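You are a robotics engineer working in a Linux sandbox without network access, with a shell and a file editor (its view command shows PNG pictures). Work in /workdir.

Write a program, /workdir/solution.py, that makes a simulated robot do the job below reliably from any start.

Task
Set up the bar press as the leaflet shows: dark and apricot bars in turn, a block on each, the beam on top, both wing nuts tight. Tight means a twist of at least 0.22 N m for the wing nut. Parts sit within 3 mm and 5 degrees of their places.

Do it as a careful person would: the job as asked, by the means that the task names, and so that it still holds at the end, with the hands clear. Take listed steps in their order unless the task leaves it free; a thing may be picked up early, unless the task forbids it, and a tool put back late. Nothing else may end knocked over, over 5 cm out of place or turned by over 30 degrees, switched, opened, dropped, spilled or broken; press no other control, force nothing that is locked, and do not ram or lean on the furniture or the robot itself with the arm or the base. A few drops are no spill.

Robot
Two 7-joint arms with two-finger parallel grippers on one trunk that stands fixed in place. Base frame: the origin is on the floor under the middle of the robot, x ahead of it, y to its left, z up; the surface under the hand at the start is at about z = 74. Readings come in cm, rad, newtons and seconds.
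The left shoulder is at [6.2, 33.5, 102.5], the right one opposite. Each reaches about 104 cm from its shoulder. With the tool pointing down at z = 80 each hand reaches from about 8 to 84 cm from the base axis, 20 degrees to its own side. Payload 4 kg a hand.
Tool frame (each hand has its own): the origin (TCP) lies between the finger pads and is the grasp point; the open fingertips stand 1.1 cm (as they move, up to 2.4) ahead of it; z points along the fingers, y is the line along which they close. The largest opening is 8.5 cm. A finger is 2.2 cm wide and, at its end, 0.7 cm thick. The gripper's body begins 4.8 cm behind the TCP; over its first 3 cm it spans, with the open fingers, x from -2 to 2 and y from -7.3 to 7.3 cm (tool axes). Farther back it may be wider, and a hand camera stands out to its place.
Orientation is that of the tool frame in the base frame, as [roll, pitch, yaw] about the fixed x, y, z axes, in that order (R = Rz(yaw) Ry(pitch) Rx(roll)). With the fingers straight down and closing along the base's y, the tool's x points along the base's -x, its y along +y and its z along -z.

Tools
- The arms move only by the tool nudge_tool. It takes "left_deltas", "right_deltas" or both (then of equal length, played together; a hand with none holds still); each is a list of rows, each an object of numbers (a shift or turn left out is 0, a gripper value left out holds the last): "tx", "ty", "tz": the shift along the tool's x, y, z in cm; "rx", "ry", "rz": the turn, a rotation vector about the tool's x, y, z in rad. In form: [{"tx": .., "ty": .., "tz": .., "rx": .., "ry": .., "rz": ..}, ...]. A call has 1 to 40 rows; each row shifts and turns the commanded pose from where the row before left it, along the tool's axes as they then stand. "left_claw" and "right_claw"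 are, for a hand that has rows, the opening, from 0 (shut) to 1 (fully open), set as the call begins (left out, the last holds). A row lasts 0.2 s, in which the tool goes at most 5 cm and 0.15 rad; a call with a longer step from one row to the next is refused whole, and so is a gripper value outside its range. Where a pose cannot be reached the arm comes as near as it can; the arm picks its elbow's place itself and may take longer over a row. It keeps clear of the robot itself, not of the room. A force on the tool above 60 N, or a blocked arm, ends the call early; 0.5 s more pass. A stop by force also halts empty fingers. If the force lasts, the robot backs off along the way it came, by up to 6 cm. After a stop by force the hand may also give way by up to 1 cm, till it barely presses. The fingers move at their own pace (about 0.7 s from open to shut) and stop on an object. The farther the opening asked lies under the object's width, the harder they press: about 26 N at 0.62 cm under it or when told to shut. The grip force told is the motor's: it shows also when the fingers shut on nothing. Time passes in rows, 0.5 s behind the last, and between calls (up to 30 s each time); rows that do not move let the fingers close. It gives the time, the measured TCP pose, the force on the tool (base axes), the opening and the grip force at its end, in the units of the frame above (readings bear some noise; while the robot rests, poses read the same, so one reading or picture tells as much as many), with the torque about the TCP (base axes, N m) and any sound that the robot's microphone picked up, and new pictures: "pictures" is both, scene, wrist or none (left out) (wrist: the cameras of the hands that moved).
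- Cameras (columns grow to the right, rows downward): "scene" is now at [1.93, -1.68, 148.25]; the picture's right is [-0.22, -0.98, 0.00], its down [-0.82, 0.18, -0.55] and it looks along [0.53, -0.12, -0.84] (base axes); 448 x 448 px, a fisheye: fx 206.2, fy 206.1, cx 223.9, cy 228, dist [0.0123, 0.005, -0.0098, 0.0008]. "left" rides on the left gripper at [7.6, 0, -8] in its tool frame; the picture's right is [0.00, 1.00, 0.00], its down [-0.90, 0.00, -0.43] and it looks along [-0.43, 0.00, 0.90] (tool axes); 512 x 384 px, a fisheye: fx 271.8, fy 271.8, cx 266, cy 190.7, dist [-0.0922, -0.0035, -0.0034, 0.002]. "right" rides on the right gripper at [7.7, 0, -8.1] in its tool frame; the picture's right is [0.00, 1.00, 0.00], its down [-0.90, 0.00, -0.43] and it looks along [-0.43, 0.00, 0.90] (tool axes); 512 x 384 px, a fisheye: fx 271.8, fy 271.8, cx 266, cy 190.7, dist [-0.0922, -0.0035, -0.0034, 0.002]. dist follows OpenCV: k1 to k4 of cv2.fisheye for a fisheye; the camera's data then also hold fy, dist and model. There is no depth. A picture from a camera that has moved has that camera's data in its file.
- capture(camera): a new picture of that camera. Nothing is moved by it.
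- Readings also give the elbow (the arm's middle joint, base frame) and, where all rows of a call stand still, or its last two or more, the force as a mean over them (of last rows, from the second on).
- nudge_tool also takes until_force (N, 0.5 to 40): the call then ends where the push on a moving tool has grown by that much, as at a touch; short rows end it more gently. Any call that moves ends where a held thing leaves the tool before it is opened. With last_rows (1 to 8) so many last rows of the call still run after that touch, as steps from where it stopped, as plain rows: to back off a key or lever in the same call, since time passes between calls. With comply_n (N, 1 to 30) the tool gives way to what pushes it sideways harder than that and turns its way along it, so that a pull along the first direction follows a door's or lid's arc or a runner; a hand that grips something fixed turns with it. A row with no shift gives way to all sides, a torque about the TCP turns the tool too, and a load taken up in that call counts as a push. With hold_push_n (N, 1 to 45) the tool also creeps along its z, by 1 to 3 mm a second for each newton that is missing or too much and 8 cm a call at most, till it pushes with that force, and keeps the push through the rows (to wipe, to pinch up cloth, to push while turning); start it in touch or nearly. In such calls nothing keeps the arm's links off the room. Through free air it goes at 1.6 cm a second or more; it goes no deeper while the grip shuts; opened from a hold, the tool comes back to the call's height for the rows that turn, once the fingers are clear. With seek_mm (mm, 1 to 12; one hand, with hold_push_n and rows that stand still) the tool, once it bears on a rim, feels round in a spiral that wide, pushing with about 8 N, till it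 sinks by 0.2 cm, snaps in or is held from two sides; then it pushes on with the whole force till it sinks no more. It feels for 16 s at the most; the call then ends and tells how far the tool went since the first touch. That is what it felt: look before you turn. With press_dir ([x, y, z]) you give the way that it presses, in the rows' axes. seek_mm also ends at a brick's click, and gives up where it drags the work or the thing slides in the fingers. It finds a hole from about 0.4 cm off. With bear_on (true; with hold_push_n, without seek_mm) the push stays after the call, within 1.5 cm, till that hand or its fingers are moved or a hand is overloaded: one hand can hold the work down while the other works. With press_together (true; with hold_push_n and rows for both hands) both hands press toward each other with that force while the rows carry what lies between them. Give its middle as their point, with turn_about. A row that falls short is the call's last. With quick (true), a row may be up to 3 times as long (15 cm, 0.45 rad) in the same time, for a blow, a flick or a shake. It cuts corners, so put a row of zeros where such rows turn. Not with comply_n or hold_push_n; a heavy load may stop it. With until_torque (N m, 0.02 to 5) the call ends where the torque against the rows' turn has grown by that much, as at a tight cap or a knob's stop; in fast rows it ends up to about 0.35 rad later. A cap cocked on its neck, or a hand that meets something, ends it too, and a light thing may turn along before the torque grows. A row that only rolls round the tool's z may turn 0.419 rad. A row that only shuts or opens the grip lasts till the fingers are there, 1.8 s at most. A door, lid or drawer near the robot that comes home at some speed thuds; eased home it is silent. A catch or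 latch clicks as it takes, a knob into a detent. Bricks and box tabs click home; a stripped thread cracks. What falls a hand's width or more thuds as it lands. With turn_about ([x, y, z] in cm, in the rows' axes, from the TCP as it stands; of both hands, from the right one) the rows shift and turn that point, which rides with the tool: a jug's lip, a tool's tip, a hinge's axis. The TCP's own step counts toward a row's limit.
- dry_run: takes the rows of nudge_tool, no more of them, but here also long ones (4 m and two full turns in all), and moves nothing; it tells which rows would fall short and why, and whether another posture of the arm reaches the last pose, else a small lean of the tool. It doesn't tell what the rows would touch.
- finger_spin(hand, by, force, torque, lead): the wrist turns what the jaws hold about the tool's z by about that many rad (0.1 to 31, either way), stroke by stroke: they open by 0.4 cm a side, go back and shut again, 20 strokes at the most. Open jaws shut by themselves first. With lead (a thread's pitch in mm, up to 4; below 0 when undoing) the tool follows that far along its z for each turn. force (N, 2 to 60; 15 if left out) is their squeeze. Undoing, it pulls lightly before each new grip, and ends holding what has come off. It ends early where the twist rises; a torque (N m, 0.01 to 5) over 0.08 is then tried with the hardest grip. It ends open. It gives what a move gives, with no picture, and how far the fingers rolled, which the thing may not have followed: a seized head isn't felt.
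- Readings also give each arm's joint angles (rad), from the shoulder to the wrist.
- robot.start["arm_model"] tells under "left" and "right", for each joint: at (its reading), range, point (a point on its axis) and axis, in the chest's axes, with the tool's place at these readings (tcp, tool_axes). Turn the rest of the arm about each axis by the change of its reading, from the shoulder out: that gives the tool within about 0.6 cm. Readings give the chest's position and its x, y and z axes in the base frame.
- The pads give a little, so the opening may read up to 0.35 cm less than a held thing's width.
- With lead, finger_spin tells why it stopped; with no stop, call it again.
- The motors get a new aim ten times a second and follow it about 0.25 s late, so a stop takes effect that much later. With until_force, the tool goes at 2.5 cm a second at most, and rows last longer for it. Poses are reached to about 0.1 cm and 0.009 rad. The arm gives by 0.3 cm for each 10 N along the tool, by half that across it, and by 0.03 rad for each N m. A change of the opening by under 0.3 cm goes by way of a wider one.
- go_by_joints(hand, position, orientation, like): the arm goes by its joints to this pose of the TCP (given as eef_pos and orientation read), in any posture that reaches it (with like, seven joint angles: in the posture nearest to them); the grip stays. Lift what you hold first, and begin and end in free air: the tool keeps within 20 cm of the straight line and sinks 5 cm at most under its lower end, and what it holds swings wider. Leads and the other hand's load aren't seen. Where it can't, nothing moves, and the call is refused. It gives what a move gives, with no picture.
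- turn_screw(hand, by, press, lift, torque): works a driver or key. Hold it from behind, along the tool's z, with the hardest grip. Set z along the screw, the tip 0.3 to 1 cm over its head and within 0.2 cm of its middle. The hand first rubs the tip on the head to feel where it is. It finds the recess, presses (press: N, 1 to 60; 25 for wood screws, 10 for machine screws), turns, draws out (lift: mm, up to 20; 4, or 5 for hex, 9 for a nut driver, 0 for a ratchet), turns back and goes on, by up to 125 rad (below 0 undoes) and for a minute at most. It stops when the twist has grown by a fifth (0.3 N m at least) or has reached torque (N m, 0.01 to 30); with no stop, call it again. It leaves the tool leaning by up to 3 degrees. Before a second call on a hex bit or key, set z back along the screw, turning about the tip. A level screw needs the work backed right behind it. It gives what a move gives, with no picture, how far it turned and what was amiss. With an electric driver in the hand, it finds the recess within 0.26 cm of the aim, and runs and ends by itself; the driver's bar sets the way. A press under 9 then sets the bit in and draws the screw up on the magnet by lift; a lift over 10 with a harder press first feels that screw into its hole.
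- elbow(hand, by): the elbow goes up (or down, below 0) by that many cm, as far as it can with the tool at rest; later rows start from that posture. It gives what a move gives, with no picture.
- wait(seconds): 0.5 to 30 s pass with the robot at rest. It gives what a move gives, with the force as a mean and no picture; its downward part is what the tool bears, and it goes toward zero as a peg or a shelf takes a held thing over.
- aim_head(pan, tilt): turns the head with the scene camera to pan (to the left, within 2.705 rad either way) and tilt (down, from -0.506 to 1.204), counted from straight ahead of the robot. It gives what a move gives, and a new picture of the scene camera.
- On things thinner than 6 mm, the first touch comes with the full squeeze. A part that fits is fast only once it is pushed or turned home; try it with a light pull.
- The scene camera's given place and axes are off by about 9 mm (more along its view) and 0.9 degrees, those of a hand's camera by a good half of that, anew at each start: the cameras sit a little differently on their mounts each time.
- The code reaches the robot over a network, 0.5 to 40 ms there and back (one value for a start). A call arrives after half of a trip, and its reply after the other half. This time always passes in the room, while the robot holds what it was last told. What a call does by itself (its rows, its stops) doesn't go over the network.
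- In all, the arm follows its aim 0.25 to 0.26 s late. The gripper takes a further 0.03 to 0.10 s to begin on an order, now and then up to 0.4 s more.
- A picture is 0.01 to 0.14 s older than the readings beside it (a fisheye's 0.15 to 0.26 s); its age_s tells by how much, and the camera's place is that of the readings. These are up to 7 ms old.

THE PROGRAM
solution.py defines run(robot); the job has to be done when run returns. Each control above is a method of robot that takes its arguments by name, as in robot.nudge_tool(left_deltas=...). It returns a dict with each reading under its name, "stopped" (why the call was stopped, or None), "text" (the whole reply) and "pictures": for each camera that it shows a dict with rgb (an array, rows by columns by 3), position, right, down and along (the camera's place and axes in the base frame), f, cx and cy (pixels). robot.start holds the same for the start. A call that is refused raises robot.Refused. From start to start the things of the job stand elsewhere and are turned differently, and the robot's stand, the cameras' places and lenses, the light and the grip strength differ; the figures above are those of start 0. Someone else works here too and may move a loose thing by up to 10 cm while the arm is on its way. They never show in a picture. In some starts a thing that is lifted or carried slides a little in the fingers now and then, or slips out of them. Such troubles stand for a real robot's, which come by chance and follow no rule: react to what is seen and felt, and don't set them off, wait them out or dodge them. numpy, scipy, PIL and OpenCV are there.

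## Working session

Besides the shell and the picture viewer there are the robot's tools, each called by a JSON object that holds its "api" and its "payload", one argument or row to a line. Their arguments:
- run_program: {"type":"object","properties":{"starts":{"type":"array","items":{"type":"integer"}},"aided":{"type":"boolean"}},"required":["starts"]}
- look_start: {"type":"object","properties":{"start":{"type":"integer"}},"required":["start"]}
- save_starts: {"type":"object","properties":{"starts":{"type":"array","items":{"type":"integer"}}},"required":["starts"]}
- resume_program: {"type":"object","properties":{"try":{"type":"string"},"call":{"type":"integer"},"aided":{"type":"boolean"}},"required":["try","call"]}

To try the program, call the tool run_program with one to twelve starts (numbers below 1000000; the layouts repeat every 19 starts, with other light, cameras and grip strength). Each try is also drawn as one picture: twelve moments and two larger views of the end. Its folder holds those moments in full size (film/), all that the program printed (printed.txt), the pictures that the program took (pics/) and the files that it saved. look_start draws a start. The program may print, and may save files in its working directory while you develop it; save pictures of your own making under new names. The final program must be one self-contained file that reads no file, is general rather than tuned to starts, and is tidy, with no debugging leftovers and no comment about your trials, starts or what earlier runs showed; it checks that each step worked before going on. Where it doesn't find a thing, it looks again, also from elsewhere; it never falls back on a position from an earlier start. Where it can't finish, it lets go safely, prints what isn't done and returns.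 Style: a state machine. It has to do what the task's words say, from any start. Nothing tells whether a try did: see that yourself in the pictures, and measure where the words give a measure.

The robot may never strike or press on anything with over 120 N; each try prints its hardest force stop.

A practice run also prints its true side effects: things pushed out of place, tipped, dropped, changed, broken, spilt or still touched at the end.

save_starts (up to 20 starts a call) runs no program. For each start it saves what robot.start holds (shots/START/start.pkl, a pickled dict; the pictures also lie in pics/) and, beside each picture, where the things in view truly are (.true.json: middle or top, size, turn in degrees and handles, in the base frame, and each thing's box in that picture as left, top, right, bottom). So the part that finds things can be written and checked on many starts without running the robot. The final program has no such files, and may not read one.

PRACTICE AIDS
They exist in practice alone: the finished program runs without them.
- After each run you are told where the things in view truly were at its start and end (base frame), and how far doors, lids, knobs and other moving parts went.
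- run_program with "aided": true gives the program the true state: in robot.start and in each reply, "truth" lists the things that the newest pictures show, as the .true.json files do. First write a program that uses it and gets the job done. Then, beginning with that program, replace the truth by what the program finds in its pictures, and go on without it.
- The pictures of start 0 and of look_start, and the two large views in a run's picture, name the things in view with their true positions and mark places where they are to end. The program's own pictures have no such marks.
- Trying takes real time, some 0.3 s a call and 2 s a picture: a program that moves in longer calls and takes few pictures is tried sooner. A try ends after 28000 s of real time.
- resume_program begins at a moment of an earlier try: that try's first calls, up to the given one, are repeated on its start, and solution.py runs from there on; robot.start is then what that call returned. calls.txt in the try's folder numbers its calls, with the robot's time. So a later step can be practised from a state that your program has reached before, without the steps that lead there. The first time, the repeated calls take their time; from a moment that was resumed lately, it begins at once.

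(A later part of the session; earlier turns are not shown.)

```bash
cd /workdir; cat src/g_plan.py; cat devrun.py; cat t21.py
```

```text
# ---------------------------------------------------------------- planning

MEETING_POINT = (42, 0, 96)
HAND_GAP = 0.6
STAND_OFF = 12.0
HOVER = 3.5


def offering(hand, roll, lean):
    """The pose in which a hand holds its load out toward the other hand."""
    return shift(*MEETING_POINT) @ turn(x=-lean * SIDES[hand]) @ FINGERS_DOWN @ turn(z=roll)


def attitude_of(thing):
    """How the thing is tilted, whichever way it faces."""
    return turn(z=-heading(thing.pose)) @ shift(*-thing.pose[:3, 3]) @ thing.pose


class Planner(Cell):
    """Works out how `part` gets to `place`: which hand takes it how, and where to."""

    def __init__(self, robot):
        super().__init__(robot)
        self.base = self.place = self.part = self.transfer = None
        self.failures = Counter()

    def strain(self, hand, pose):
        """How awkward a pose is for the arm; infinite if it is out of reach."""
        spare, lean = self.arms.kinematics[hand].spare(pose), np.arccos(min(1, -pose[2, 2]))
        return lean + lean ** 2 + 2 * max(0, 0.4 - spare) if spare > 0 else np.inf

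    def is_held(self, part):
        return part is self.part and bool(self.loads)

    def holds(self, part, to_fit, hands=HANDS):
        """The hands and grips that reach the part, each with its cost; the easiest come first."""
        choices = FITTING_GRIPS[part.shape] + ([] if to_fit else OTHER_GRIPS[part.shape])
        if self.is_held(part):
            (hand, load), = self.loads.items()
            grip = Grip(inverse(load.pose), self.transfer.grip.width, 0.0)
            suits = grip.width == choices[0].width and (part.shape is not NUT or load.pose[2, 2] < -0.998)
            return [(hand, grip, 0.0)] if suits or not to_fit else []
        found = []
        for grip in choices:
            tool = grip.on(part)
            if tool[2, 2] < -0.4 and lowest(grip.hand(0.45), tool) > TABLE_Z - 0.1:
                found += [(hand, grip, grip.cost + self.strain(hand, tool) + self.failures[hand, grip]) for hand in hands]
        return sorted((hold for hold in found if hold[2] < np.inf), key=lambda hold: hold[2])

    def has_room(self, part, grip, giver=None):
        """Whether the open hand can come in round the part, also beside a hand that gives it."""
        hand, tool = grip.hand(0.45), grip.on(part)
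        things = self.apart_from(part) + [part]
        if giver:
            taker, far = other_hand(giver.name), tool @ shift(z=-STAND_OFF)
            if (SIDES[taker] * (giver.pose - tool)[1, 2] < 0.3 or self.strain(taker, far) == np.inf
                    or any(clearance(hand, tool @ shift(z=-back), [giver]) < HAND_GAP for back in (0, 3, 6))):
                return False
        return self.is_held(part) or all(clearance(hand, shift(z=0.1) @ tool @ shift(z=-back), things) > 0.1 for back in (0, HOVER))

    def plan(self, part, goals, purpose, giver=None, rise=3.0, drop=0.0):
        """The easiest transfer of the part to one of the goals in which the hand touches nothing else, or None.

        The hand has to reach `rise` above the goal, and may let go up to `drop` above it.
        """
        options, goals = [], np.array(goals).reshape(-1, 4, 4)
        for hand, grip, cost in self.holds(part, purpose == "fit", [other_hand(giver.name)] if giver else HANDS):
            ends = goals @ grip.pose
            heights = (ends[:, 2, :3] @ grip.hand(0.25).corners.T).min(1) + ends[:, 2, 3]
            options += [Transfer(part, hand, grip, goals[k], cost + self.strain(hand, shift(z=rise) @ ends[k]), purpose)
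                        for k in np.flatnonzero((ends[:, 2, 2] < -0.3) & (heights > MAT_Z + 0.1))]
        has_room = functools.cache(lambda grip: self.has_room(part, grip, giver))
        for option in sorted((option for option in options if option.cost < np.inf), key=lambda option: option.cost):
            for height in np.arange(drop * 0.8, drop + 0.01, 0.1) if has_room(option.grip) else ():
                goal = shift(z=height) @ option.goal
                if clearance(option.grip.hand(0.25), goal @ option.grip.pose, self.apart_from(part)) > 0.1:
                    return replace(option, goal=goal)
        return None

    def plan_fitting(self, part, giver=None):
        seat = self.base.pose @ self.place.seat
        goals = same_poses(part.shape, seat)
        if part.shape is NUT:  # a far stud is reached with the hand leaning a little
            leans = [turn(*lean * unit(np.cross(seat[:3, 3] - arm.shoulder, (0, 0, 1))))
                     for arm in self.arms.kinematics.values() for lean in (0, 0.04, 0.07, 0.1)]
            goals = [shift(*seat[:3, 3]) @ lean @ turn(z=yaw) for lean in leans for yaw in np.arange(0, 2 * np.pi, np.pi / 3)]
        return self.plan(part, goals, "fit", giver, self.place.entry + 1, self.place.drop)

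    def free_poses(self, part):
        """Upright poses for the part on clear spots of the mat; roomy ones that both hands reach come first."""
        others = [thing for thing in self.apart_from(part) if thing.name not in ("table", "mat")]
        spots = apply(self.named("mat")[0].pose, level_grid(((-37.5, 37.5), (-13.5, 13.5)), 3, 0).reshape(-1, 3))
        room = np.min([thing.distance(spots, plumb=True) for thing in others], axis=0).clip(max=9)
        reaches = [np.linalg.norm((spots - arm.shoulder)[:, :2], axis=1) for arm in self.arms.kinematics.values()]
        awkward = sum(np.maximum(np.abs(reach - 48) - 12, 0) for reach in reaches)
        poses = (shift(*spots[index]) @ turn(z=yaw) for index in np.argsort(0.3 * awkward - room)[:60]
                 for yaw in np.arange(0, np.pi, np.pi / 6))
        return list(itertools.islice((pose for pose in poses if clearance(part.shape, pose, others) > 2), 90))

    def handy_poses(self, part):
        """Free poses from which the part can be fitted."""
        poses, known = self.free_poses(part), self.things
        self.things = self.apart_from(part)
        handy = list(itertools.islice((pose for pose in poses if self.plan_fitting(replace(part, pose=pose))), 18))
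        self.things = known
        return handy

    def plan_setting_down(self, part, spots, attitude):
        return self.plan(part, [goal for spot in spots for flip in (np.eye(4), HALF_TURN)
                                for goal in same_poses(part.shape, spot @ flip @ on_level(part.shape, attitude))], "set down")

    def can_offer(self, hand, tool, part):
        """Whether there is room for the hand and for the part that it holds out."""
        return self.is_free(hand, tool) and clearance(part.shape, part.pose, self.apart_from(self.part)) > 1

    def plan_handing_over(self, part):
        """A transfer to the other hand, which can then fit the part."""
        plans = []
        for hand, grip, cost in itertools.islice((hold for hold in self.holds(part, False) if self.has_room(part, hold[1])), 150):
            if plans and cost > min(plan.cost for plan in plans) - 3.0:
                break
            for tool in (offering(hand, roll, lean) for roll in np.arange(0, 2 * np.pi, np.pi / 6) for lean in (0.8, 1.2)):
                offered = replace(part, pose=tool @ inverse(grip.pose))
                onward = self.can_offer(hand, tool, offered) and self.plan_fitting(right_way_up(offered), Thing(hand, grip.hand(0.5), tool))
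                if onward:
                    plans.append(Transfer(part, hand, grip, offered.pose, cost + self.strain(hand, tool) + onward.cost, "hand over"))
        return min(plans, key=lambda plan: plan.cost, default=None)

    def plan_dragging(self, part, point, path, goal, yaws):
        """Shut fingertips that bear on a point of the part and follow the path, clear of all else; or None."""
        stops = np.cumsum([(0, 0, 0.3), *path], axis=0)
        options = []
        for hand, yaw, pitch in itertools.product(HANDS, yaws, (0, 0.3)):
            tool = tool_pose(point, yaw, pitch) @ shift(z=-fingertip_reach(0))
            cost = max(self.strain(hand, shift(*stop) @ tool) for stop in stops) + 3 * pitch
            options.append(Transfer(part, hand, Grip(inverse(part.pose) @ tool, 0.0, 0.0), goal, cost, "drag", path))
        return next((option for option in sorted(options, key=lambda option: option.cost) if option.cost < np.inf and all(
            clearance(hand_shape(0.0), shift(*stop) @ option.grip.on(part), self.apart_from(part)) > 0.1 for stop in stops)), None)

    def plan_tipping(self, nut):
        """A nut that lies on its side is rolled onto its foot by the foot's upper rim, in an arc."""
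        axis, up = nut.pose[:3, 2], np.array([0, 0, 1.0])
        back, rim = -unit(axis * (1, 1, 0)), nut.pose[:3, 3] + 0.83 * unit(up - axis[2] * axis)
        on_wings = float(axis[2] < -0.3)
        path = [-0.12 * up, on_wings * (back - 0.25 * up), 0.7 * back, 1.2 * back - 0.55 * up]
        yaw = np.arctan2(back[1], back[0]) + np.pi / 2
        goal = shift(*rim[:2] + (0.4 + on_wings) * back[:2], lowest(NUT, nut.pose)) @ turn(z=yaw)
        if abs(axis[2]) > 0.7 or clearance(NUT, shift(z=0.6) @ goal, self.apart_from(nut)) < 0.3:
            return None
        return self.plan_dragging(nut, rim, path, goal, (yaw, yaw + np.pi))

    def plan_clearing(self, part):
        """Drags a part that cannot be taken where it lies toward more room."""
        others = [thing for thing in self.apart_from(part) if highest(thing.shape, thing.pose) > lowest(part.shape, part.pose) + 0.3]
        wire = apply(part.pose, part.shape.wire)
        over_middle = np.r_[part.middle[:2], wire[:, 2].max()] - np.arange(0, 10, 0.05)[:, None] * (0, 0, 1)
        point = over_middle[np.argmax(part.distance(over_middle) < 0.05)]

        def room(step):
            rooms = [clearance(part.shape, shift(*share * step) @ part.pose, others) for share in (0, 0.3, 0.6, 1)]
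            nearness = min(np.linalg.norm(point + step - arm.shoulder) for arm in self.arms.kinematics.values())
            return sum(rooms[2:]) - 0.1 * abs(nearness - 55) if min(rooms) > min(rooms[0], 0) - 0.1 else -np.inf

        steps = {k: apply(turn(z=k * np.pi / 8), (6, 0, 0)) for k in range(16)}
        rooms = {k: room(step) for k, step in steps.items()}
        plans = (self.plan_dragging(part, point, [(0, 0, -0.2), steps[k] / 2, steps[k] / 2], shift(*steps[k]) @ part.pose,
                                    heading(part.pose) + np.arange(8) * np.pi / 4)
                 for k in sorted(rooms, key=rooms.get, reverse=True) if rooms[k] > -np.inf)
        return next(filter(None, plans), None)

    def ways(self, part):
        """The ways to go on with a part, best first: fit it, stand it up, hand it over, or bring it to a handier spot."""
        yield self.plan_fitting(part)
        if part.shape is NUT and not self.is_held(part):
            yield self.plan_tipping(part)
        spots, tipping = self.handy_poses(part), np.arctan2(part.shape.high[1], part.shape.middle[2])
        for tilt in (0, 0.3, -0.3, 0.45, -0.45):
            if abs(tilt) + 0.1 < tipping:
                yield self.plan_setting_down(part, spots, turn(x=tilt))
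        yield self.plan_handing_over(part)
        yield self.plan_setting_down(part, spots, attitude_of(part))
        if not self.is_held(part):
            yield self.plan_clearing(part)

    def make_plan(self):
        transfer = next(filter(None, self.ways(self.part)), None)
        if not transfer:
            raise Setback(f"there is no way to take the {self.part.name}")
        self.transfer = transfer
        log("  plan", transfer.purpose, transfer.hand, transfer.grip.width, transfer.cost, "at", self.part.middle, "tilt", np.degrees(np.arccos(self.part.pose[2, 2].clip(-1, 1))), "grip", transfer.grip.pose[:3, 3], transfer.grip.pose[:3, 2])
import pickle, os, time, traceback, json, random
np.set_printoptions(precision=2, suppress=True, linewidth=200)
RACK=Shape([box(4.9, 2.2, (-4.4, -3.4))], spacing=20)
LOG = open('log.txt', 'w')
JOB = []
def log(*a):
    print(f"[{JOB[0].arms.reading['clock']:.0f}s #{JOB[0].arms.robot.calls}]", *[round(float(x), 3) if isinstance(x, (float, np.floating)) else x for x in a], file=LOG, flush=True)
def log_state(tag):
    self = JOB[0]; hand = self.transfer.hand
    seat, axes = self.tool_at(0), self.base.pose[:3, :3]
    step = self.arms.pose(hand) @ inverse(seat)
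    held = self.held(hand).pose; want = seat @ self.loads[hand].pose
    log("  " + tag, (held[:3, 3] - want[:3, 3]) @ axes * 10, (rotation_vector(step) @ axes * 1000).round(), self.arms.force(hand) @ axes, bool(self.arms.reading["stopped"]), self.arms.opening(hand))
class Counted:
    def __init__(self, robot): self.r, self.calls, self.start, self.Refused = robot, 0, robot.start, robot.Refused
    def __getattr__(self, name):
        def call(**k):
            self.calls += 1
            reply = getattr(self.r, name)(**k)
            if name == 'capture':
                A = JOB[0].arms; h = k['camera']
                pickle.dump((reply['pictures'][h], h, A.pose(h), A.opening(h), reply.get('truth')), open(f'view{self.calls:04d}.pkl', 'wb'))
            elif reply.get('sound') or 'thud' in reply.get('text', '') or 'crack' in reply.get('text', ''):
                log('SOUND', reply.get('sound'))
            return reply
        return call
SHAPES = dict(BASE=BASE, WALL=WALL, PLATE=PLATE, BAR=BAR, BLOCK=BLOCK, BEAM=BEAM, NUT=NUT, MAT=MAT, TRAY=TRAY, LEAFLET=LEAFLET, RACK=RACK, WRACK=RACKS[WALL], PRACK=RACKS[PLATE], TABLE=TABLE.shape, SB=SHOULDER_BAR.shape)
def dump(job):
    nm = {id(v): k for k, v in SHAPES.items()}
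    idx = lambda t: next((i for i, x in enumerate(job.things) if x is t), None)
    pickle.dump(job.arms.mounts, open('mounts.pkl', 'wb'))
    pickle.dump(dict(things=[(t.name, nm[id(t.shape)], t.pose) for t in job.things], mounts=dict(job.arms.mounts), parts=[idx(p.part) for p in job.places],
                     part=job.part and (idx(job.part), job.part.name, nm[id(job.part.shape)], job.part.pose), place=job.place and job.places.index(job.place),
                     loads={h: t.pose for h, t in job.loads.items()}, transfer=job.transfer and (job.transfer.hand, job.transfer.grip.pose, job.transfer.grip.width, job.transfer.goal, job.transfer.purpose),
                     state=job.now, events=dict(job.events), area=job.area, busy=job.busy, start={k: v for k, v in job.arms.reading.items() if k != 'pictures'}, calls=job.arms.robot.calls),
                open(f'state{job.arms.robot.calls:04d}.pkl', 'wb'))
def restore(robot, path):
    d = pickle.load(open(path, 'rb'))
    c = Counted(robot); c.start = {**d['start'], **robot.start, 'pictures': pickle.load(open('/workdir/shots/0/start.pkl', 'rb'))['pictures']}; c.calls = d['calls']
    job = DevJob(c); JOB.append(job)
    job.things = [Thing(n, SHAPES[s], p) for n, s, p in d['things']]
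    job.arms.mounts.update(d['mounts']); job.area = d['area']; job.busy = d['busy']; job.base, = job.named('base'); job.events = d['events']
    for p, i in zip(job.places, d['parts']): p.part = None if i is None else job.things[i]
    if d['place'] is not None: job.place = job.places[d['place']]
    if d['part']: i, n, s, p = d['part']; job.part = Thing(n, SHAPES[s], p) if i is None else job.things[i]
    job.loads = {h: replace(job.part, pose=p) for h, p in d['loads'].items()}
    if d['transfer']: h, g, w, goal, purpose = d['transfer']; job.transfer = Transfer(job.part, h, Grip(g, w, 0), goal, 0, purpose)
    return job, getattr(job, d['state'])
START = os.getcwd().split('start')[-1]
SCEN = json.load(open('/workdir/scen.json')).get(START, '')
class DevJob(Job):
    """SCEN: 'index[event]' list of the places to do; events: l/m/a/h/f drops, s slide, b base off"""
    def __init__(self, robot):
        super().__init__(robot)
        items = [(int(''.join(c for c in i if c.isdigit())), ''.join(c for c in i if c.isalpha())) for i in SCEN.split()]
        self.todo = [k for k, _ in items] or list(range(18)); self.events = {k: e for k, e in items if e}; self.rnd = random.Random(int(START))
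    def open_places(self): return [self.places[k] for k in self.todo if self.places[k].part is None]
    def align(self):
        k = self.places.index(self.place); e = self.events.get(k, ''); self.events[k] = e[1:]; e = e[:1]
        if not e: return super().align()
        A, hand, rnd = self.arms, self.transfer.hand, self.rnd; wide = claw(hand, self.transfer.grip.width + 0.5)
        goal = self.tool_at(self.place.entry + self.place.dip + 0.7, self.place.slant); log('INJECT', e)
        if e == 's':
            self.loads[hand].pose = shift(rnd.uniform(-.4, .4), 0, rnd.uniform(-.3, .3)) @ turn(y=rnd.uniform(-.08, .08)) @ self.loads[hand].pose; return super().align()
        if e == 'b':
            self.move_base(shift(rnd.uniform(-4, 4), rnd.uniform(-4, 4)) @ self.base.pose @ turn(z=0.1)); self.make_plan(); return super().align()
        if e == 'l':
            A.move({hand: [shift(rnd.uniform(-1, 1), rnd.uniform(-1, 1), rnd.uniform(1, 3)) @ A.pose(hand)]}, speed=1.0)
            A.nudge({hand: A.steps(hand, (0, -1, 2), 0.8)}, **wide)
        elif e == 'm':
            route = self.route(hand, shift(z=2) @ goal); self.go(hand, route[:1])
            P = A.leg(hand, A.pose(hand), route[-1], 4.5); k = int(len(P) * rnd.uniform(0.2, 0.6))
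            self.go(hand, [P[k]]); A.move({hand: [P[min(k + 3, len(P) - 1)]]}, **wide)
        elif e == 'f':
            spot = rnd.choice(self.free_poses(self.part)[:30]); t = shift(*spot[:2, 3], 86) @ turn(x=0.5) @ shift(*-A.pose(hand)[:3, 3]) @ A.pose(hand)
            self.travel(hand, t); A.set_opening(hand, self.transfer.grip.width + 2)
        else:
            off = shift(rnd.uniform(-1, 1), rnd.uniform(-1, 1), 2) if e == 'h' else shift(z=0.5)
            self.travel(hand, off @ goal); A.set_opening(hand, self.transfer.grip.width + 0.5)
        A.wait(); self.feel(hand, (0, 0, 2), 8); A.set_opening(hand, 0); self.check_load(); return super().align()
def run(robot):
    if robot.start['clock'] > 1:
        job, state = restore(robot, open('/workdir/resume.txt').read().strip())
    else:
        job = DevJob(Counted(robot)); JOB.append(job); state = job.survey
    while state:
        job.now = state.__name__
        if job.now in ('choose', 'search', 'examine', 'hand_over', 'set_down'): dump(job)
        if job.now not in ('choose', 'inspect', 'pick', 'align', 'insert', 'press_home'): log('>', job.now)
        try:
            state = job.step(state)
        except Exception:
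            log(traceback.format_exc()); print(traceback.format_exc()[-300:]); break
    log("END", len(job.fitted())); job.report()
exec(open('/workdir/dev.py').read())
import sys,re
def searches(d):
    L=open(d+'/log.txt').read().split('\n'); out=[]
    for i,l in enumerate(L):
        if l.endswith('> search'):
            a=int(re.search(r'#(\d+)',l)[1]); nxt=next((m for m in L[i+1:i+14] if 'locate' in m),None)
            if nxt: out.append((a,int(re.search(r'#(\d+)',nxt)[1]),nxt))
    return out
class Done(Exception): pass
if __name__=='__main__':
  names=sys.argv[1].split(',')
  for d in sys.argv[2:]:
    d='runs/'+d; V=run_views(d)
    for a,b,line in searches(d):
        if not any('locate '+n in line for n in names): continue
        job=job_of(d,a); views=[V[k] for k in V if a<k<=b]
        old=eval(line[line.index('[(',20):])[0]
        t=views[0].tool; cs=[apply(v.tool,(7.6-0.26*24,0,0.966*24-8)) for v in views]; centre=np.median(cs,0)
        job.look_round=lambda *a,**k:views; job.go_for=lambda p:None
        if job.part is None or np.linalg.norm((job.part.middle-centre)[:2])>6:
            job.things=job.apart_from(job.part); job.part=Thing('x',NUT,shift(*centre))
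        print(d[5:],a,'old',old,end=' '); t0=time.time()
        try: job.search()
        except Setback as e: print('   ',e)
```

```bash
cd /workdir; sed -n 1,300p src/h_job.py
```

```text
# ---------------------------------------------------------------- the job

STOCK = {"wall": 2, "plate": 5, "beam": 1, "apricot bar": 2, "block": 4, "dark bar": 2, "nut": 2}
THREAD_PITCH = 0.125
TIGHT_TWIST = 0.34
PATIENCE = 110


class Job(Planner):
    """The state machine: each state is a method that gives the next one.

    survey > calibrate > take_stock > choose > inspect > pick > align > insert > press_home > choose ... > finish.
    A nut goes align > start_nut > tighten. A part that lies awkwardly goes by set_down or hand_over.
    A setback leads to recover, and from there to search, restock, resight or give_up.
    """

    def __init__(self, robot):
        super().__init__(robot)
        self.places, self.views, self.area = places(), [], None
        self.origins, self.phantoms = {}, []
        self.patience, self.setbacks, self.misses = PATIENCE, 0, 0

    def step(self, state):
        """Runs one state. Each state uses up some of the patience for the present place, a setback more."""
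        self.patience -= 1
        try:
            if self.patience == 0:
                raise Setback("this takes too many tries")
            return state()
        except (Setback, ArithmeticError, LookupError, ValueError) as setback:
            log("SETBACK", state.__name__, setback if isinstance(setback, Setback) else traceback.format_exc())
            print(f"Setback in {state.__name__}: {setback}.")
            self.setbacks += 1
            self.patience -= 5
            return self.recover if self.patience > -30 else None

    def open_places(self):
        return [place for place in self.places if place.part is None]

    def fitted(self):
        return [place.part for place in self.places if place.part]

    def loose(self, name):
        return [thing for thing in self.named(name) if thing not in self.fitted()]

    # ------------------------------------------------------------ looking about

    def survey(self):
        self.things = [TABLE, SHOULDER_BAR]
        self.arms.mounts.update(self.arms.given_mounts)
        self.views = self.sweep()
        self.base = self.find_one("base", WORK_AREA)
        self.base.pose = shift(*self.base.pose[:2, 3], MAT_Z + BASE_HEIGHT) @ turn(z=heading(self.base.pose) % np.pi)
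        views = best_views(self.views, self.base, [], 12)
        fit(self.base, views, (20, 14, 10, 6), FIXED_HEIGHT, colour=golden, calibrate=HANDS)
        fit(self.base, views, (4, 3, 2), FIXED_HEIGHT, calibrate=HANDS)
        behind = np.round(self.base.pose[:2, 3])[:, None] + ((6, 40), (-42, 42))
        self.things += find("leaflet", self.views, behind, self.things, 1)
        return self.calibrate

    def find_one(self, name, area):
        found = find(name, self.views, area, self.things, 1)
        if not found:
            raise Setback(f"the {name} is not to be seen")
        self.things += found
        return found[0]

    def calibrate(self):
        """Corrects the places of the hand cameras, till all their views of the base agree."""
        for hand in reversed(HANDS):
            self.views += self.look_round(self.base.pose[:3, 3], 27, [hand])
        views = best_views(self.views, self.base, [], 12)
        fit(self.base, views, (20, 14, 10, 6), colour=golden, calibrate=HANDS)
        fit(self.base, views, (4, 3), calibrate=HANDS)
        self.base.pose[2, 3] = MAT_Z + BASE_HEIGHT
        match = fit(self.base, views, (4, 3, 2, 2), ALL_FREE * (1, 1, 0, 1, 1, 1), calibrate=HANDS, axes=self.base.pose)
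        log("calibrated", match, self.base.pose[:3, 3], heading(self.base.pose))
        if match < 0.7:
            raise Setback("the views of the base do not agree")
        self.area = np.round(self.find_one("mat", WORK_AREA).pose[:2, 3])[:, None] + ((-20, 42), (-64, 48))
        self.things += find("tray", self.views, WORK_AREA, self.things, 1)
        return self.take_stock

    def take_stock(self):
        """Forgets the loose parts that the views do not show, and finds those that are missing."""
        for name, count in STOCK.items():
            for part in self.loose(name):
                if refine(replace(part), self.views, self.apart_from(part), FIXED_HEIGHT) < 0.6 * KINDS[name].least_match:
                    log("forgotten", name, part.middle)
                    self.things.remove(part)
            self.things += find(name, self.views, self.area, self.things + self.phantoms, count - len(self.named(name)))
            log(name, [thing.middle.round(1).tolist() for thing in self.loose(name)])
        for part in self.loose("wall")[:1] + self.loose("plate")[:1]:
            for rack in find_rack(part, self.views, self.things):
                self.things = [thing for thing in self.things if thing.shape is not rack.shape] + [rack]
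        return self.choose

    # ------------------------------------------------------------ fetching a part

    def choose(self):
        if not self.open_places():
            return self.finish
        if self.place is not self.open_places()[0]:
            self.place, self.part, self.transfer = self.open_places()[0], None, None
            self.patience, self.setbacks, self.phantoms, self.failures = PATIENCE, 0, [], Counter()
        name = self.place.name
        parts = [self.part] if self.part in self.things else self.loose(name)
        if not parts or self.misses and len(self.named(name)) < STOCK[name]:
            return self.search
        self.transfer = min(filter(None, map(self.plan_fitting, parts)), key=lambda plan: plan.cost, default=None)
        self.part, self.misses = self.transfer.thing if self.transfer else parts[0], 0
        return self.inspect

    def inspect(self):
        """Looks at the part from both sides, since it may have been moved, and plans how to take it."""
        part, name = self.part, self.part.name
        target = self.origins[name] = part.middle
        hands, yaw = self.nearest_hands(target), 0.0
        if self.transfer:
            hand, tool = self.transfer.hand, self.transfer.grip.on(part)
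            hands, yaw = (hand, other_hand(hand)), wrap(heading(tool) - self.arms.kinematics[hand].bearing(tool))
        poses = ((hand, self.vantage(hand, target, 17 + 1.3 * part.shape.high[0], (yaw, yaw / 2, 0), (0.26, 0.55, 0.8, 0, -0.3), side))
                 for hand in hands for side in (-8, 8, 0))
        self.views = [self.look_from(*pair) for pair in itertools.islice((pair for pair in poses if pair[1] is not None), 2)]
        self.things.remove(part)
        guesses = [replace(part)] + find(name, self.views, around(target, part.shape.high[0] + 5), self.things, 1)
        matches = [refine(guess, self.views, self.things, FIXED_HEIGHT) + 0.03 * rank for rank, guess in enumerate(guesses)]
        log("inspect", name, hands[0], np.array(matches), "moved by", guesses[np.argmax(matches)].middle - target)
        if max(matches) < 0.45:
            self.phantoms.append(part)
            raise Setback(f"the {name} is not where it was")
        return self.go_for(guesses[np.argmax(matches)])

    def go_for(self, part):
        self.part = part
        self.things.append(part)
        if part.shape is WALL:
            turn_slots_right(part, self.views, neighbours(part, self.things, 12))
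            refine(part, self.views, self.things, FIXED_HEIGHT)
        self.make_plan()
        return self.drag if self.transfer.purpose == "drag" else self.pick

    def drag(self):
        hand = self.transfer.hand
        self.travel(hand, shift(z=0.7) @ self.transfer.grip.on(self.part), 0)
        if not self.feel(hand, (0, 0, -1.3), 2.5, 0.15):
            raise Setback(f"the {self.part.name} is not where it was")
        self.arms.nudge({hand: [row for step in self.transfer.path for row in self.arms.steps(hand, step, 0.12)]}, until_force=20)
        log("  dragged", self.transfer.path[-1], self.arms.force(hand), self.arms.reading["stopped"] or "")
        self.part.pose = self.transfer.goal
        self.go(hand, [shift(z=3) @ self.arms.pose(hand)], speed=1)
        return self.search

    def pick(self):
        hand, grip, part = self.transfer.hand, self.transfer.grip, self.part
        roomy = part.shape is not PLATE and clearance(grip.hand(0.9), shift(z=0.1) @ grip.on(part), self.things) > 0.1
        self.travel(hand, grip.on(part) @ shift(z=-HOVER), grip.opening(0.7 if roomy else 0.45))
        view, = self.arms.look(hand)
        seen, others = replace(part), neighbours(part, self.things, 12)
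        match = fit(seen, [view], (8, 4, 2), FIXED_HEIGHT, others)
        log("  hover", match, seen.middle - part.middle, roomy)
        if match < 0.3 or np.linalg.norm(seen.middle - part.middle) > 0.4:
            raise Setback(f"the {part.name} is not where it was")
        fit(part, self.views + [view], (4, 2, 2), FIXED_HEIGHT, others)
        self.loads[hand] = self.grasp(hand, grip, part)
        self.things.remove(part)
        if part.shape is NUT and part.middle[2] > self.base.pose[2, 3] + SHOULDER_TOP and self.is_threaded():
            self.arms.roll(hand, max(0, 1.6 - self.arms.rolled(hand)), 0.12, until_torque=0.25)
            return self.tighten
        caught = self.feel(hand, (0, 0, HOVER), 12, 0.5)
        self.check_load()
        if caught:
            self.let_go(self.held(hand).pose, 0.45)
            raise Setback(f"the {part.name} is caught on something")
        return self.examine if self.transfer.purpose == "hand over" else self.onward()

    def grasp(self, hand, grip, part):
        """Goes in from just behind the part and shuts the fingers on it. Gives the part in the tool's frame."""
        tool = grip.on(part)
        if part.shape is NUT or grip.width > 7:
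            self.arms.settle(hand, tool @ shift(z=-2.2), np.zeros(3))
        else:
            self.arms.move({hand: [tool @ shift(z=-2.2)]}, speed=0.5, until_force=6)
        to_ground = 0.25 * (part.shape is PLATE and grip.width > 1)
        self.feel(hand, ((tool - self.arms.pose(hand))[:3, 3] @ tool[:3, 2] + to_ground) * tool[:3, 2], 6, 0.4 - to_ground)
        log("  at grip", (inverse(tool) @ self.arms.pose(hand))[:3, 3], self.arms.force(hand), self.arms.reading["stopped"] or "")
        if gap(tool, self.arms.pose(hand))[0] > 0.5:
            raise Setback(f"the fingers met something before the {part.name}")
        self.arms.set_opening(hand, 0)
        log("  closed", (inverse(tool) @ self.arms.pose(hand))[:3, 3], self.arms.force(hand), self.arms.opening(hand), self.arms.reading[f"{hand}_gripper_force"])
        if not grip.spans(self.arms.opening(hand)):
            raise Setback(f"the {part.name} is not between the fingers")
        x, _, z = (inverse(self.arms.pose(hand)) @ tool)[:3, 3]
        return replace(part, pose=shift(x, 0, z) @ inverse(grip.pose))

    def onward(self):
        return {"fit": self.align, "set down": self.set_down, "hand over": self.hand_over}[self.transfer.purpose]

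    def has_grip(self):
        return self.transfer.grip.spans(self.arms.opening(self.transfer.hand))

    def check_load(self):
        if not self.has_grip():
            raise Setback(f"the {self.part.name} has slipped out of the fingers")

    def carry(self, goal):
        """Takes the load to a pose, with care over the last cm of the way down. Tells whether it got there freely."""
        hand = self.transfer.hand
        self.travel(hand, shift(z=2) @ goal)
        self.check_load()
        touched = self.feel(hand, (0, 0, -2), 4, 0.5)
        self.check_load()
        return not touched

    def let_go(self, pose, gap_each_side):
        """Opens the fingers and draws them back; the part is then taken to be at the pose."""
        hand = self.transfer.hand
        self.arms.set_opening(hand, self.transfer.grip.opening(gap_each_side))
        self.part = replace(self.loads.pop(hand), pose=pose)
        self.things.append(self.part)
        self.go(hand, [self.arms.pose(hand) @ shift(z=-3)], speed=1.5)

    def set_down(self):
        hand, goal = self.transfer.hand, self.transfer.goal
        self.carry(shift(z=-0.3) @ goal @ inverse(self.loads[hand].pose))
        log("  set down", (self.held(hand).pose - goal)[:3, 3], goal[:3, 3], goal[2, 2])
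        self.let_go(goal, 0.7)
        return self.choose if self.patience > 0 else self.finish

    def examine(self):
        """The free hand sees how the part sits in the fingers, and the way on is planned for that."""
        hand, other = self.transfer.hand, other_hand(self.transfer.hand)
        load = self.loads[hand]
        offers = [offering(hand, roll, lean) for lean in (0.8, 0.4) for roll in (0, np.pi, np.pi / 2, -np.pi / 2)]
        self.travel(hand, max(offers, key=lambda tool: self.can_offer(hand, tool, replace(load, pose=tool @ load.pose))))
        views, held, fingers = self.arms.look(hand), self.held(hand), self.arms.body(hand)
        for yaws in ((1.5, 1.2, 0.9), (2.4, 2.1, 1.8)):
            pose = self.vantage(other, held.middle, 22, SIDES[other] * np.array(yaws), (0.8, 0.6), also=[held, fingers])
            if pose is not None:
                views.append(self.look_from(other, pose, alone=False))
        self.park(other)
        self.check_load()
        guesses = [replace(load, pose=fingers.pose @ shift(x, 0, z) @ turn(y=pitch) @ load.pose)
                   for x, z, pitch in itertools.product((0, -0.6, 0.6), (0, 0.6), (0, -0.15, 0.15))]
        matches = [fit(guess, views, (9, 6, 4, 2, 2), IN_FINGERS, [fingers], axes=fingers.pose) for guess in guesses]
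        if max(matches) > 0.4:
            held = guesses[np.argmax(matches)]
        log("examined", len(views), max(matches), (inverse(fingers.pose) @ held.pose @ inverse(load.pose))[:3, 3], rotation_vector(inverse(fingers.pose) @ held.pose @ inverse(load.pose)))
        if held.shape is WALL:
            turn_slots_right(held, views, [fingers])
        load.pose = min(same_poses(load.shape, inverse(fingers.pose) @ held.pose), key=lambda pose: round(pose[2, 2], 3))
        self.part = self.held(hand)
        self.make_plan()
        return self.onward()

    def hand_over(self):
        giver, taker = self.transfer.hand, other_hand(self.transfer.hand)
        self.travel(giver, self.transfer.goal @ self.transfer.grip.pose)
        self.check_load()
        part, fingers = right_way_up(self.held(giver)), self.arms.body(giver)
        onward = self.plan_fitting(part, fingers)
        if not onward:
            raise Setback(f"the {taker} hand cannot take the {part.name} over")
        log("  taker", onward.cost, onward.grip.pose[:3, 3], onward.grip.pose[:3, 2], onward.grip.on(part)[:3, 2])
        self.travel(taker, onward.grip.on(part) @ shift(z=-STAND_OFF), onward.grip.opening(0.55), alone=False)
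        self.go(taker, [onward.grip.on(part) @ shift(z=-HOVER)], speed=2, until_force=6)
        match = fit(part, self.arms.look(taker), (6, 3, 2), ALL_FREE * 0.03, [fingers])
        log("  hover", match, part.middle - self.held(giver).middle)
        self.check_load()
        load = self.grasp(taker, onward.grip, part)
        self.arms.set_opening(giver, self.transfer.grip.opening(0.5))
        self.loads, self.transfer = {taker: load}, onward
        self.go(giver, [self.arms.pose(giver) @ shift(z=-STAND_OFF)], speed=1.5)
        self.check_load()
        return self.examine

    # ------------------------------------------------------------ fitting a part

    def seat(self):
        """The place in the base's frame. Plates, bars and blocks go by the walls, which have some play."""
        if self.place.name in ("wall", "beam", "nut"):
            return self.place.seat
        walls = [(inverse(self.base.pose) @ place.part.pose - place.seat)[:3, 3] for place in self.places[:2]]
        x, y, _ = np.mean(walls, axis=0)
        return shift(x, y) @ self.place.seat @ turn(z=(walls[1][0] - walls[0][0]) / (2 * GROOVE_Y))

    def tool_at(self, height, offset=np.eye(4)):
        """The tool's pose with its load that far above the seat, and offset in the base's axes."""
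        load, seat = self.loads[self.transfer.hand], self.seat()
        middle = shift(*seat[:3, 3])
        seats = same_poses(load.shape, self.base.pose @ shift(z=height) @ middle @ offset @ inverse(middle) @ seat)
        if load.shape is NUT:
            seats = [shift(*(seats[0] - self.transfer.goal)[:3, 3]) @ self.transfer.goal]
        return min(seats, key=lambda seat: gap(seat, self.transfer.goal)[1]) @ inverse(load.pose)

    def height(self):
        """How far the load is above its seat."""
        return self.held(self.transfer.hand).pose[2, 3] - (self.base.pose @ self.place.seat)[2, 3]

    def move_base(self, pose):
```

```bash
cd /workdir; sed -n 301,580p src/h_job.py; cat dev.py
```

```text
        for part in self.fitted():
            part.pose = pose @ inverse(self.base.pose) @ part.pose
        self.base.pose = pose

    def measure(self):
        """Fits the load, the base and its walls to a picture taken just above the place."""
        hand = self.transfer.hand
        view, = self.arms.look(hand)
        self.check_load()
        held, base = self.held(hand), replace(self.base)
        before = held.pose  # dev
        match = fit(held, [view], (6, 3, 2), np.array([0.01, 0.03, 0.01, 0, 0.001, 0.004]), axes=view.tool)
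        log("  load", match, (inverse(view.tool) @ held.pose @ inverse(before) @ view.tool)[:3, 3] * 10, rotation_vector(inverse(view.tool) @ held.pose @ inverse(before) @ view.tool) * 1000)
        if match < 0.33 and not self.setbacks:
            raise Setback(f"the {held.name} seems to have shifted in the fingers")
        self.loads[hand].pose = inverse(view.tool) @ held.pose
        match = fit(base, [view], (6, 3, 2), FIXED_HEIGHT * 0.03, self.fitted() + [held])
        log("  base", match, (inverse(self.base.pose) @ base.pose)[:3, 3] * 10, heading(inverse(self.base.pose) @ base.pose) * 1000)
        if match < 0.45:
            raise Setback("the base is not where it was")
        self.move_base(base.pose)
        for place in self.places[:2]:
            if place.part:
                place.part.pose = self.base.pose @ place.seat
                others = [part for part in self.fitted() if part is not place.part] + [held, self.base]
                fit(place.part, [view], (4, 2, 2), FIXED_HEIGHT * 0.05, others)
                log("  wall", (inverse(self.base.pose @ place.seat) @ place.part.pose)[:3, 3] * 10, heading(inverse(self.base.pose @ place.seat) @ place.part.pose) * 1000)

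    def align(self):
        if not self.carry(self.tool_at(self.place.entry + self.place.dip + 0.7, self.place.slant)):
            raise Setback(f"the {self.part.name} met the press too early")
        return self.start_nut if self.place.name == "nut" else self.insert

    def enter(self):
        """Tries the spots round the place one by one, till the load sinks in."""
        hand, place = self.transfer.hand, self.place
        rim = place.entry + place.dip
        for count, (x, y) in enumerate(place.probes):
            if count % 3 == 0:
                self.measure()
            leading = self.seat()[:3, 3] + (WALL.high[0] * (place.name == "wall"), 0, 0)
            tip = apply(inverse(self.tool_at(0)) @ self.base.pose, leading)
            if self.arms.settle(hand, self.tool_at(rim + 0.3, shift(x, y) @ place.slant), tip):
                log_state(f"settled {x, y}")
                self.feel(hand, (0, 0, -0.8), 2.5, 0.15)
            log_state("entered")
            self.check_load()
            if self.height() < rim - 0.3:
                return
            if self.height() > rim + 0.25:
                raise Setback(f"the {place.name} met the press too early")
            self.arms.nudge({hand: self.arms.steps(hand, (0, 0, 0.5), 0.5)})
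        raise Setback(f"the {place.name} does not go in")

    def insert(self):
        """A wall goes in with one end first, slides to the groove's end, and is then set level and outward."""
        hand, place = self.transfer.hand, self.place
        self.enter()
        if place.name == "wall":
            along = self.base.pose[:3, 0]
            self.feel(hand, 0.7 * along, 2.5, 0.1)
            log_state("slid")
            ahead = (self.held(hand).pose - self.tool_at(0) @ self.loads[hand].pose)[:3, 3]
            self.arms.move({hand: [shift(*ahead - 0.03 * along - (0, 0, 0.35)) @ self.tool_at(0)]}, speed=0.3, until_force=4)
            log_state("level")
        release = self.transfer.goal[2, 3] - (self.base.pose @ place.seat)[2, 3] if place.drop else -0.3
        self.feel(hand, (0, 0, release - self.height()), 5, 0.2)
        log_state("seated")
        if place.name == "wall":
            self.feel(hand, 0.25 * (self.base.pose @ place.seat)[:3, 1], 2.0, 0.1)
        self.let_go(self.base.pose @ self.seat(), 0.3)
        return self.press_home

    def press_home(self):
        """Presses on the part with shut fingers, and so feels whether it is at the right height."""
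        hand, part = self.transfer.hand, self.part
        self.arms.set_opening(hand, 0)
        tips = np.array([(x, 0, fingertip_reach(0)) for x in (-1.1, 1.1)])
        top = apply(part.pose, (0, 0, part.shape.high[2]))[2]

        def standing():
            return apply(self.arms.pose(hand), tips)[:, 2].min() - top

        self.feel(hand, (0, 0, -standing() - 0.5), 5, 0.3)
        height = standing()
        log("  pressed", height)
        if abs(height) > 0.25:
            raise Setback(f"the {part.name} is not seated")
        self.place.part = part
        self.go(hand, [shift(z=3) @ self.arms.pose(hand)], speed=1.5)
        return self.choose

    # ------------------------------------------------------------ the nuts

    def start_nut(self):
        hand, arms = self.transfer.hand, self.arms
        arms.roll(hand, -2.5 - arms.rolled(hand))
        self.transfer.goal = self.held(hand).pose
        self.measure()
        arms.settle(hand, self.tool_at(self.place.entry + 0.4), self.loads[hand].pose[:3, 3])
        log_state("settled")
        touched = self.feel(hand, (0, 0, -0.9), 2.5, 0.15)
        log_state("touched")
        self.check_load()
        if not touched or self.height() > self.place.entry + 0.25:
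            raise Setback("the nut does not sit on the stud")
        arms.roll(hand, 4.1, 0.25, hold_push_n=3)
        log_state("turned")
        if not self.is_threaded():
            raise Setback("the nut's thread has not caught")
        return self.tighten

    def is_threaded(self):
        """Tries the nut with a light pull."""
        holds = self.feel(self.transfer.hand, (0, 0, 0.4), 3, 0.1)
        self.check_load()
        return holds

    def twist(self):
        """The torque with which the nut resists."""
        hand = self.transfer.hand
        return -self.arms.torque(hand) @ self.arms.pose(hand)[:3, 2]

    def tighten(self):
        """Half a turn a stroke, following the thread, until the twist stays up."""
        hand, arms = self.transfer.hand, self.arms
        height, turned = self.height(), np.pi
        self.part = self.held(hand)
        del self.loads[hand]
        for _ in range(30):
            sink = np.clip(height, 0, THREAD_PITCH * turned / (2 * np.pi))
            height -= sink
            arms.set_opening(hand, 5.4)
            back = np.pi if arms.rolled(hand) > 0 else 0
            arms.nudge({hand: [{"tz": sink}] + [{"rz": -back / 8}] * 8})
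            arms.set_opening(hand, 0)
            self.check_load()
            before = arms.pose(hand)
            stopped = arms.roll(hand, np.pi, 0.4 if height > 0.25 else 0.12, until_torque=0.25)
            turned = abs(rotation_vector(inverse(before) @ arms.pose(hand))[2])
            log("  stroke", height, turned, bool(stopped), arms.opening(hand), arms.force(hand), arms.torque(hand), arms.joints(hand))
            for _ in range(10 if stopped or self.twist() > 0.12 else 0):
                arms.nudge({hand: [{"rz": 0.05}] + [{}] * 3})
                log("    twist", self.twist(), arms.opening(hand), arms.force(hand))
                if self.twist() > TIGHT_TWIST:
                    return self.leave_nut(height)
        raise Setback("the nut does not get tight")

    def leave_nut(self, height):
        hand = self.transfer.hand
        if height > 0.45:
            raise Setback("the nut is stuck above the beam")
        self.arms.set_opening(hand, 5.4)
        self.place.part = replace(self.part, pose=self.base.pose @ self.place.seat)
        self.things.append(self.place.part)
        self.go(hand, [self.arms.pose(hand) @ shift(z=-4)], speed=1.5)
        return self.choose

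    # ------------------------------------------------------------ setbacks and the end

    def back_away(self, hand):
        if hand in self.loads:
            goal = shift(z=3) @ self.arms.pose(hand)
        else:
            goal = self.arms.pose(hand) @ shift(z=-3)
            if self.arms.opening(hand) > 0.1:
                self.arms.set_opening(hand, self.arms.opening(hand) + 0.6)
        if self.arms.move({hand: [goal]}, speed=1.5):  # the first move after a slip ends at once
            self.go(hand, [goal], speed=1.5)

    def recover(self):
        """Backs away, and goes on from what the hands still hold."""
        self.arms.wait()
        if self.transfer:
            self.failures[self.transfer.hand, self.transfer.grip] += 0.5
        if self.loads and not self.has_grip():
            self.part, self.loads = self.held(self.transfer.hand), {}
            log("lost at", self.part.middle)
        for hand in sorted(self.busy, key=lambda hand: (hand in self.loads, hand)):
            self.back_away(hand)
        if self.patience <= 0:
            return self.give_up
        if self.place is None:
            return self.survey
        if self.place.part:
            return self.choose
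        if self.loads:
            return self.resight
        return self.restock if self.setbacks % 4 == 3 or self.misses == 1 else self.search

    def resight(self):
        """The free hand sees anew where the base stands."""
        views = self.look_round(self.base.pose[:3, 3], 27, [other_hand(self.transfer.hand)])
        guesses = [replace(self.base)] + find("base", views, around(self.base.middle, 26), self.named("mat"), 1)
        matches = [refine(guess, views, self.fitted(), FIXED_HEIGHT) for guess in guesses]
        log("resight", matches, [guess.middle - self.base.middle for guess in guesses])
        if max(matches) > 0.5:
            poses = same_poses(BASE, guesses[np.argmax(matches)].pose)
            self.move_base(min(poses, key=lambda pose: gap(pose, self.base.pose)[1]))
        return self.examine

    def restock(self):
        for hand in HANDS:
            self.park(hand)
        self.views = self.sweep()
        return self.take_stock

    def search(self):
        """Looks round the spot where the part was last, or farther off after a miss. It may lie anyhow."""
        name, angle = self.place.name, 2.4 * self.misses
        self.things, self.transfer = self.apart_from(self.part), None
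        spot = self.part.middle if self.part else self.origins.get(name, self.base.middle)
        centre = np.r_[(spot[:2] + 13 * min(self.misses, 1) * np.array([np.cos(angle), np.sin(angle)])).clip(*self.area.T), MAT_Z + 2.6]
        self.views = self.look_round(centre, 24, sides=SIX_SIDES)
        seats = {place: self.base.pose @ place.seat for place in self.open_places() if place.name == name}
        hints = [seat for seat in seats.values() if np.linalg.norm((seat[:3, 3] - centre)[:2]) < 10]
        if name == "nut":
            hints = [seat @ shift(z=z) @ turn(z=yaw) for seat in hints for z in (0.3, 0.9) for yaw in np.arange(0, np.pi, np.pi / 8)]
        hints += [thing.pose for thing in find(name, self.views, around(centre, 18), self.things, 1)]
        part = locate(name, self.views, centre, self.things, hints)
        self.misses = 0 if part else self.misses + 1
        if not part:
            raise Setback(f"no {name} is to be seen")
        for place, seat in seats.items():
            seated = any(np.all(np.array(gap(pose, seat)) < (0.5, 0.15)) for pose in same_poses(part.shape, part.pose))
            if seated and name not in ("wall", "nut") and self.failures[place] < 2:
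                self.place, self.part = place, part
                return self.reach_seat
        return self.go_for(right_way_up(part))

    def reach_seat(self):
        """Brings a hand over a part that has fallen into its place."""
        self.failures[self.place] += 1
        self.part.pose = self.base.pose @ self.seat()
        self.things.append(self.part)
        self.transfer = self.plan_fitting(replace(self.part, pose=shift(z=6) @ self.part.pose))
        if not self.transfer:
            raise Setback(f"no hand reaches the {self.part.name} in its place")
        self.travel(self.transfer.hand, self.transfer.goal @ self.transfer.grip.pose @ shift(z=-3), 0)
        return self.press_home

    def give_up(self):
        """Puts what the hand holds down on a clear spot of the mat, or else right where it is."""
        if not self.loads:
            return self.finish
        hand = self.transfer.hand
        self.part = self.held(hand)
        transfer = self.plan_setting_down(self.part, self.free_poses(self.part), attitude_of(self.part))
        if transfer and self.patience > -12:
            self.transfer = transfer
            return self.set_down
        self.feel(hand, (0, 0, TABLE_Z - lowest(self.part.shape, self.part.pose)), 4)
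        self.let_go(self.held(hand).pose, 0.5)
        return self.finish

    def finish(self):
        for hand in HANDS:
            self.park(hand)

    def report(self):
        missing = Counter(place.name for place in self.open_places())
        if missing:
            print("Not done: " + ", ".join(f"{count} x {name}" for name, count in missing.items()) + " not fitted.")
        else:
            print("The press is set up and both wing nuts are tight.")


def run(robot):
    job = Job(robot)
    state = job.survey
    while state:
        state = job.step(state)
    job.report()
import pickle,glob,json,time,traceback
for f in sorted(glob.glob('/workdir/src/*.py')): exec(compile(open(f).read(),f,'exec'))
from PIL import Image
RACK=Shape([box(4.9, 2.2, (-4.4, -3.4))], spacing=20)
np.set_printoptions(precision=2,suppress=True,linewidth=160)
def load(path):
    L=pickle.load(open(path,'rb')); m={v[1]:inverse(v[2])@camera_pose(v[0]) for v in L[::-1]}
    return [View(*v,m) for v in L],m
def truth(s):
    seen={}
    for c in ('scene','left','right'):
        for t in json.load(open(f'/workdir/shots/{s%19}/pics/000_{c}.true.json'))['things']: seen[(t['name'],tuple(t['centre']))]=t
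    return list(seen.values())
def u8(a): return np.clip(a,0,255).astype(np.uint8)
def save(ims,out='/workdir/v/a.png',cols=3):
    ims=[u8(i if i.ndim==3 else np.dstack([i]*3)) for i in ims]
    h=max(i.shape[0] for i in ims);w=max(i.shape[1] for i in ims);rows=-(-len(ims)//cols)
    S=np.zeros((rows*h,cols*w,3),np.uint8)
    for k,i in enumerate(ims): S[k//cols*h:k//cols*h+i.shape[0],k%cols*w:k%cols*w+i.shape[1]]=i
    Image.fromarray(S).save(out)
def overlay(v,things,s=2,at=None,half=(60,80)):
    im=u8(cv2.resize(v.rgb,None,fx=s,fy=s,interpolation=cv2.INTER_CUBIC)).copy()
    for t in things:
        P=apply(t.pose,t.shape.points); P=P[v.sees(P,things)]
        for u in v.project(P): cv2.circle(im,tuple(int(a) for a in np.round((u*s+(s-1)/2)*4)),3,(0,255,0),-1,cv2.LINE_AA,2)
    if at is not None:
        u=np.clip(v.project(np.array(at,float)),0,511);u=(u*s).astype(int);b=200*s;im=cv2.copyMakeBorder(im,b,b,b,b,0)
        im=im[u[1]+b-half[0]*s:u[1]+b+half[0]*s,u[0]+b-half[1]*s:u[0]+b+half[1]*s]
    return im
def data(s):
    V,m=load(sorted(glob.glob(f'/workdir/runs/00[89]_start{s}/views.pkl'))[-1])
    import os
    if os.path.exists(f'/workdir/v/mounts{s}.pkl'): m.update(pickle.load(open(f'/workdir/v/mounts{s}.pkl','rb'))[0])
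    return V
LAY=[s for s in range(19) if s!=1]
def things_of(s):
    sh={k:v.shape for k,v in KINDS.items()}; sh['rack']=RACK; sh['rack wall']=RACKS[WALL]; sh['rack plate']=RACKS[PLATE]; sh['table']=TABLE.shape; sh['shoulder bar']=SHOULDER_BAR.shape
    return [Thing('rack' if n[:4]=='rack' else n,sh[n],p) for n,p in pickle.load(open(f'/workdir/v/things{s}.pkl','rb'))]
def run_views(d):
    m=pickle.load(open(f'{d}/mounts.pkl','rb')) if glob.glob(f'{d}/mounts.pkl') else {h:np.eye(4) for h in HANDS}
    return {int(f[-8:-4]):View(*pickle.load(open(f,'rb'))[:4],m) for f in sorted(glob.glob(f'{d}/view*.pkl'))}
def facing(v,c,half=3.2,res=55,normal=None,up=(0,0,1)):
    """picture rectified on a plane through c; red ticks every cm"""
    n=unit(v.camera[:3,3]-c) if normal is None else unit(np.array(normal,float)); r=unit(np.cross(up,n)); u=np.cross(n,r)
    t=np.arange(-half,half,1/res); G=c+t[None,:,None]*r-t[:,None,None]*u
    px=v.project(G).astype(np.float32); im=u8(cv2.remap(v.rgb,px[...,0],px[...,1],cv2.INTER_CUBIC)).copy()
    for k in np.arange(-int(half),int(half)+.1,.5):
        i=int(round((k+half)*res)); L=4+6*(k%1==0)+8*(k==0)
        if 0<=i<len(t): im[:L,i]=im[i,:L]=im[-L:,i]=im[i,-L:]=(255,0,0)
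    return im
SHAPES = dict(BASE=BASE, WALL=WALL, PLATE=PLATE, BAR=BAR, BLOCK=BLOCK, BEAM=BEAM, NUT=NUT, MAT=MAT, TRAY=TRAY, LEAFLET=LEAFLET, RACK=RACK, WRACK=RACKS[WALL], PRACK=RACKS[PLATE], TABLE=TABLE.shape, SB=SHOULDER_BAR.shape)
def state_things(d,n=None):
    f=sorted(glob.glob(f'{d}/state*.pkl')); f=f[-1] if n is None else f'{d}/state{n:04d}.pkl'
    return [Thing(a,SHAPES[s],p) for a,s,p in pickle.load(open(f,'rb'))['things']]
def job_of(d,n=None):
    f=sorted(glob.glob(f'{d}/state*.pkl')); f=f[-1] if n is None else f'{d}/state{n:04d}.pkl'
    D=pickle.load(open(f,'rb'))
    class R: start={**D['start'],'pictures':pickle.load(open('/workdir/shots/0/start.pkl','rb'))['pictures']}
    job=Job(R); job.arms.mounts.update(D['mounts']); job.things=[Thing(a,SHAPES[s],p) for a,s,p in D['things']]; job.base,=job.named('base'); job.area=D['area']
    for p,i in zip(job.places,D['parts']): p.part=None if i is None else job.things[i]
    if D.get('place') is not None: job.place=job.places[D['place']]
    if D.get('part'): i,n,s,p=D['part']; job.part=Thing(n,SHAPES[s],p) if i is None else job.things[i]
    job.loads={h:replace(job.part,pose=p) for h,p in D.get('loads',{}).items()}
    if D.get('transfer'): h,g,w,goal,purpose=D['transfer']; job.transfer=Transfer(job.part,h,Grip(g,w,0),goal,0,purpose)
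    return job
def log(*a): print(*a)
def drops(pat='runs/029_start*'):
    out=[]
    for f in sorted(glob.glob(pat+'/drop*.pkl')):
        d=f.rsplit('/',1)[0]; D=pickle.load(open(f,'rb')); m=pickle.load(open(f'{d}/mounts.pkl','rb'))
        D['views']=lambda d=d,D=D,m=m:[View(*pickle.load(open(g,'rb')),m) for g in sorted(glob.glob(f'{d}/view*.pkl')) if D['first']<int(g[-8:-4])<=D['last']]
        D['things']=lambda d=d,D=D:state_things(d,D['last']); D['id']=d.split('start')[1]+':'+D['item']; out.append(D)
    return out
def label(im,t): im=u8(im).copy(); cv2.putText(im,t,(4,14),0,0.5,(255,0,0),1); return im
```

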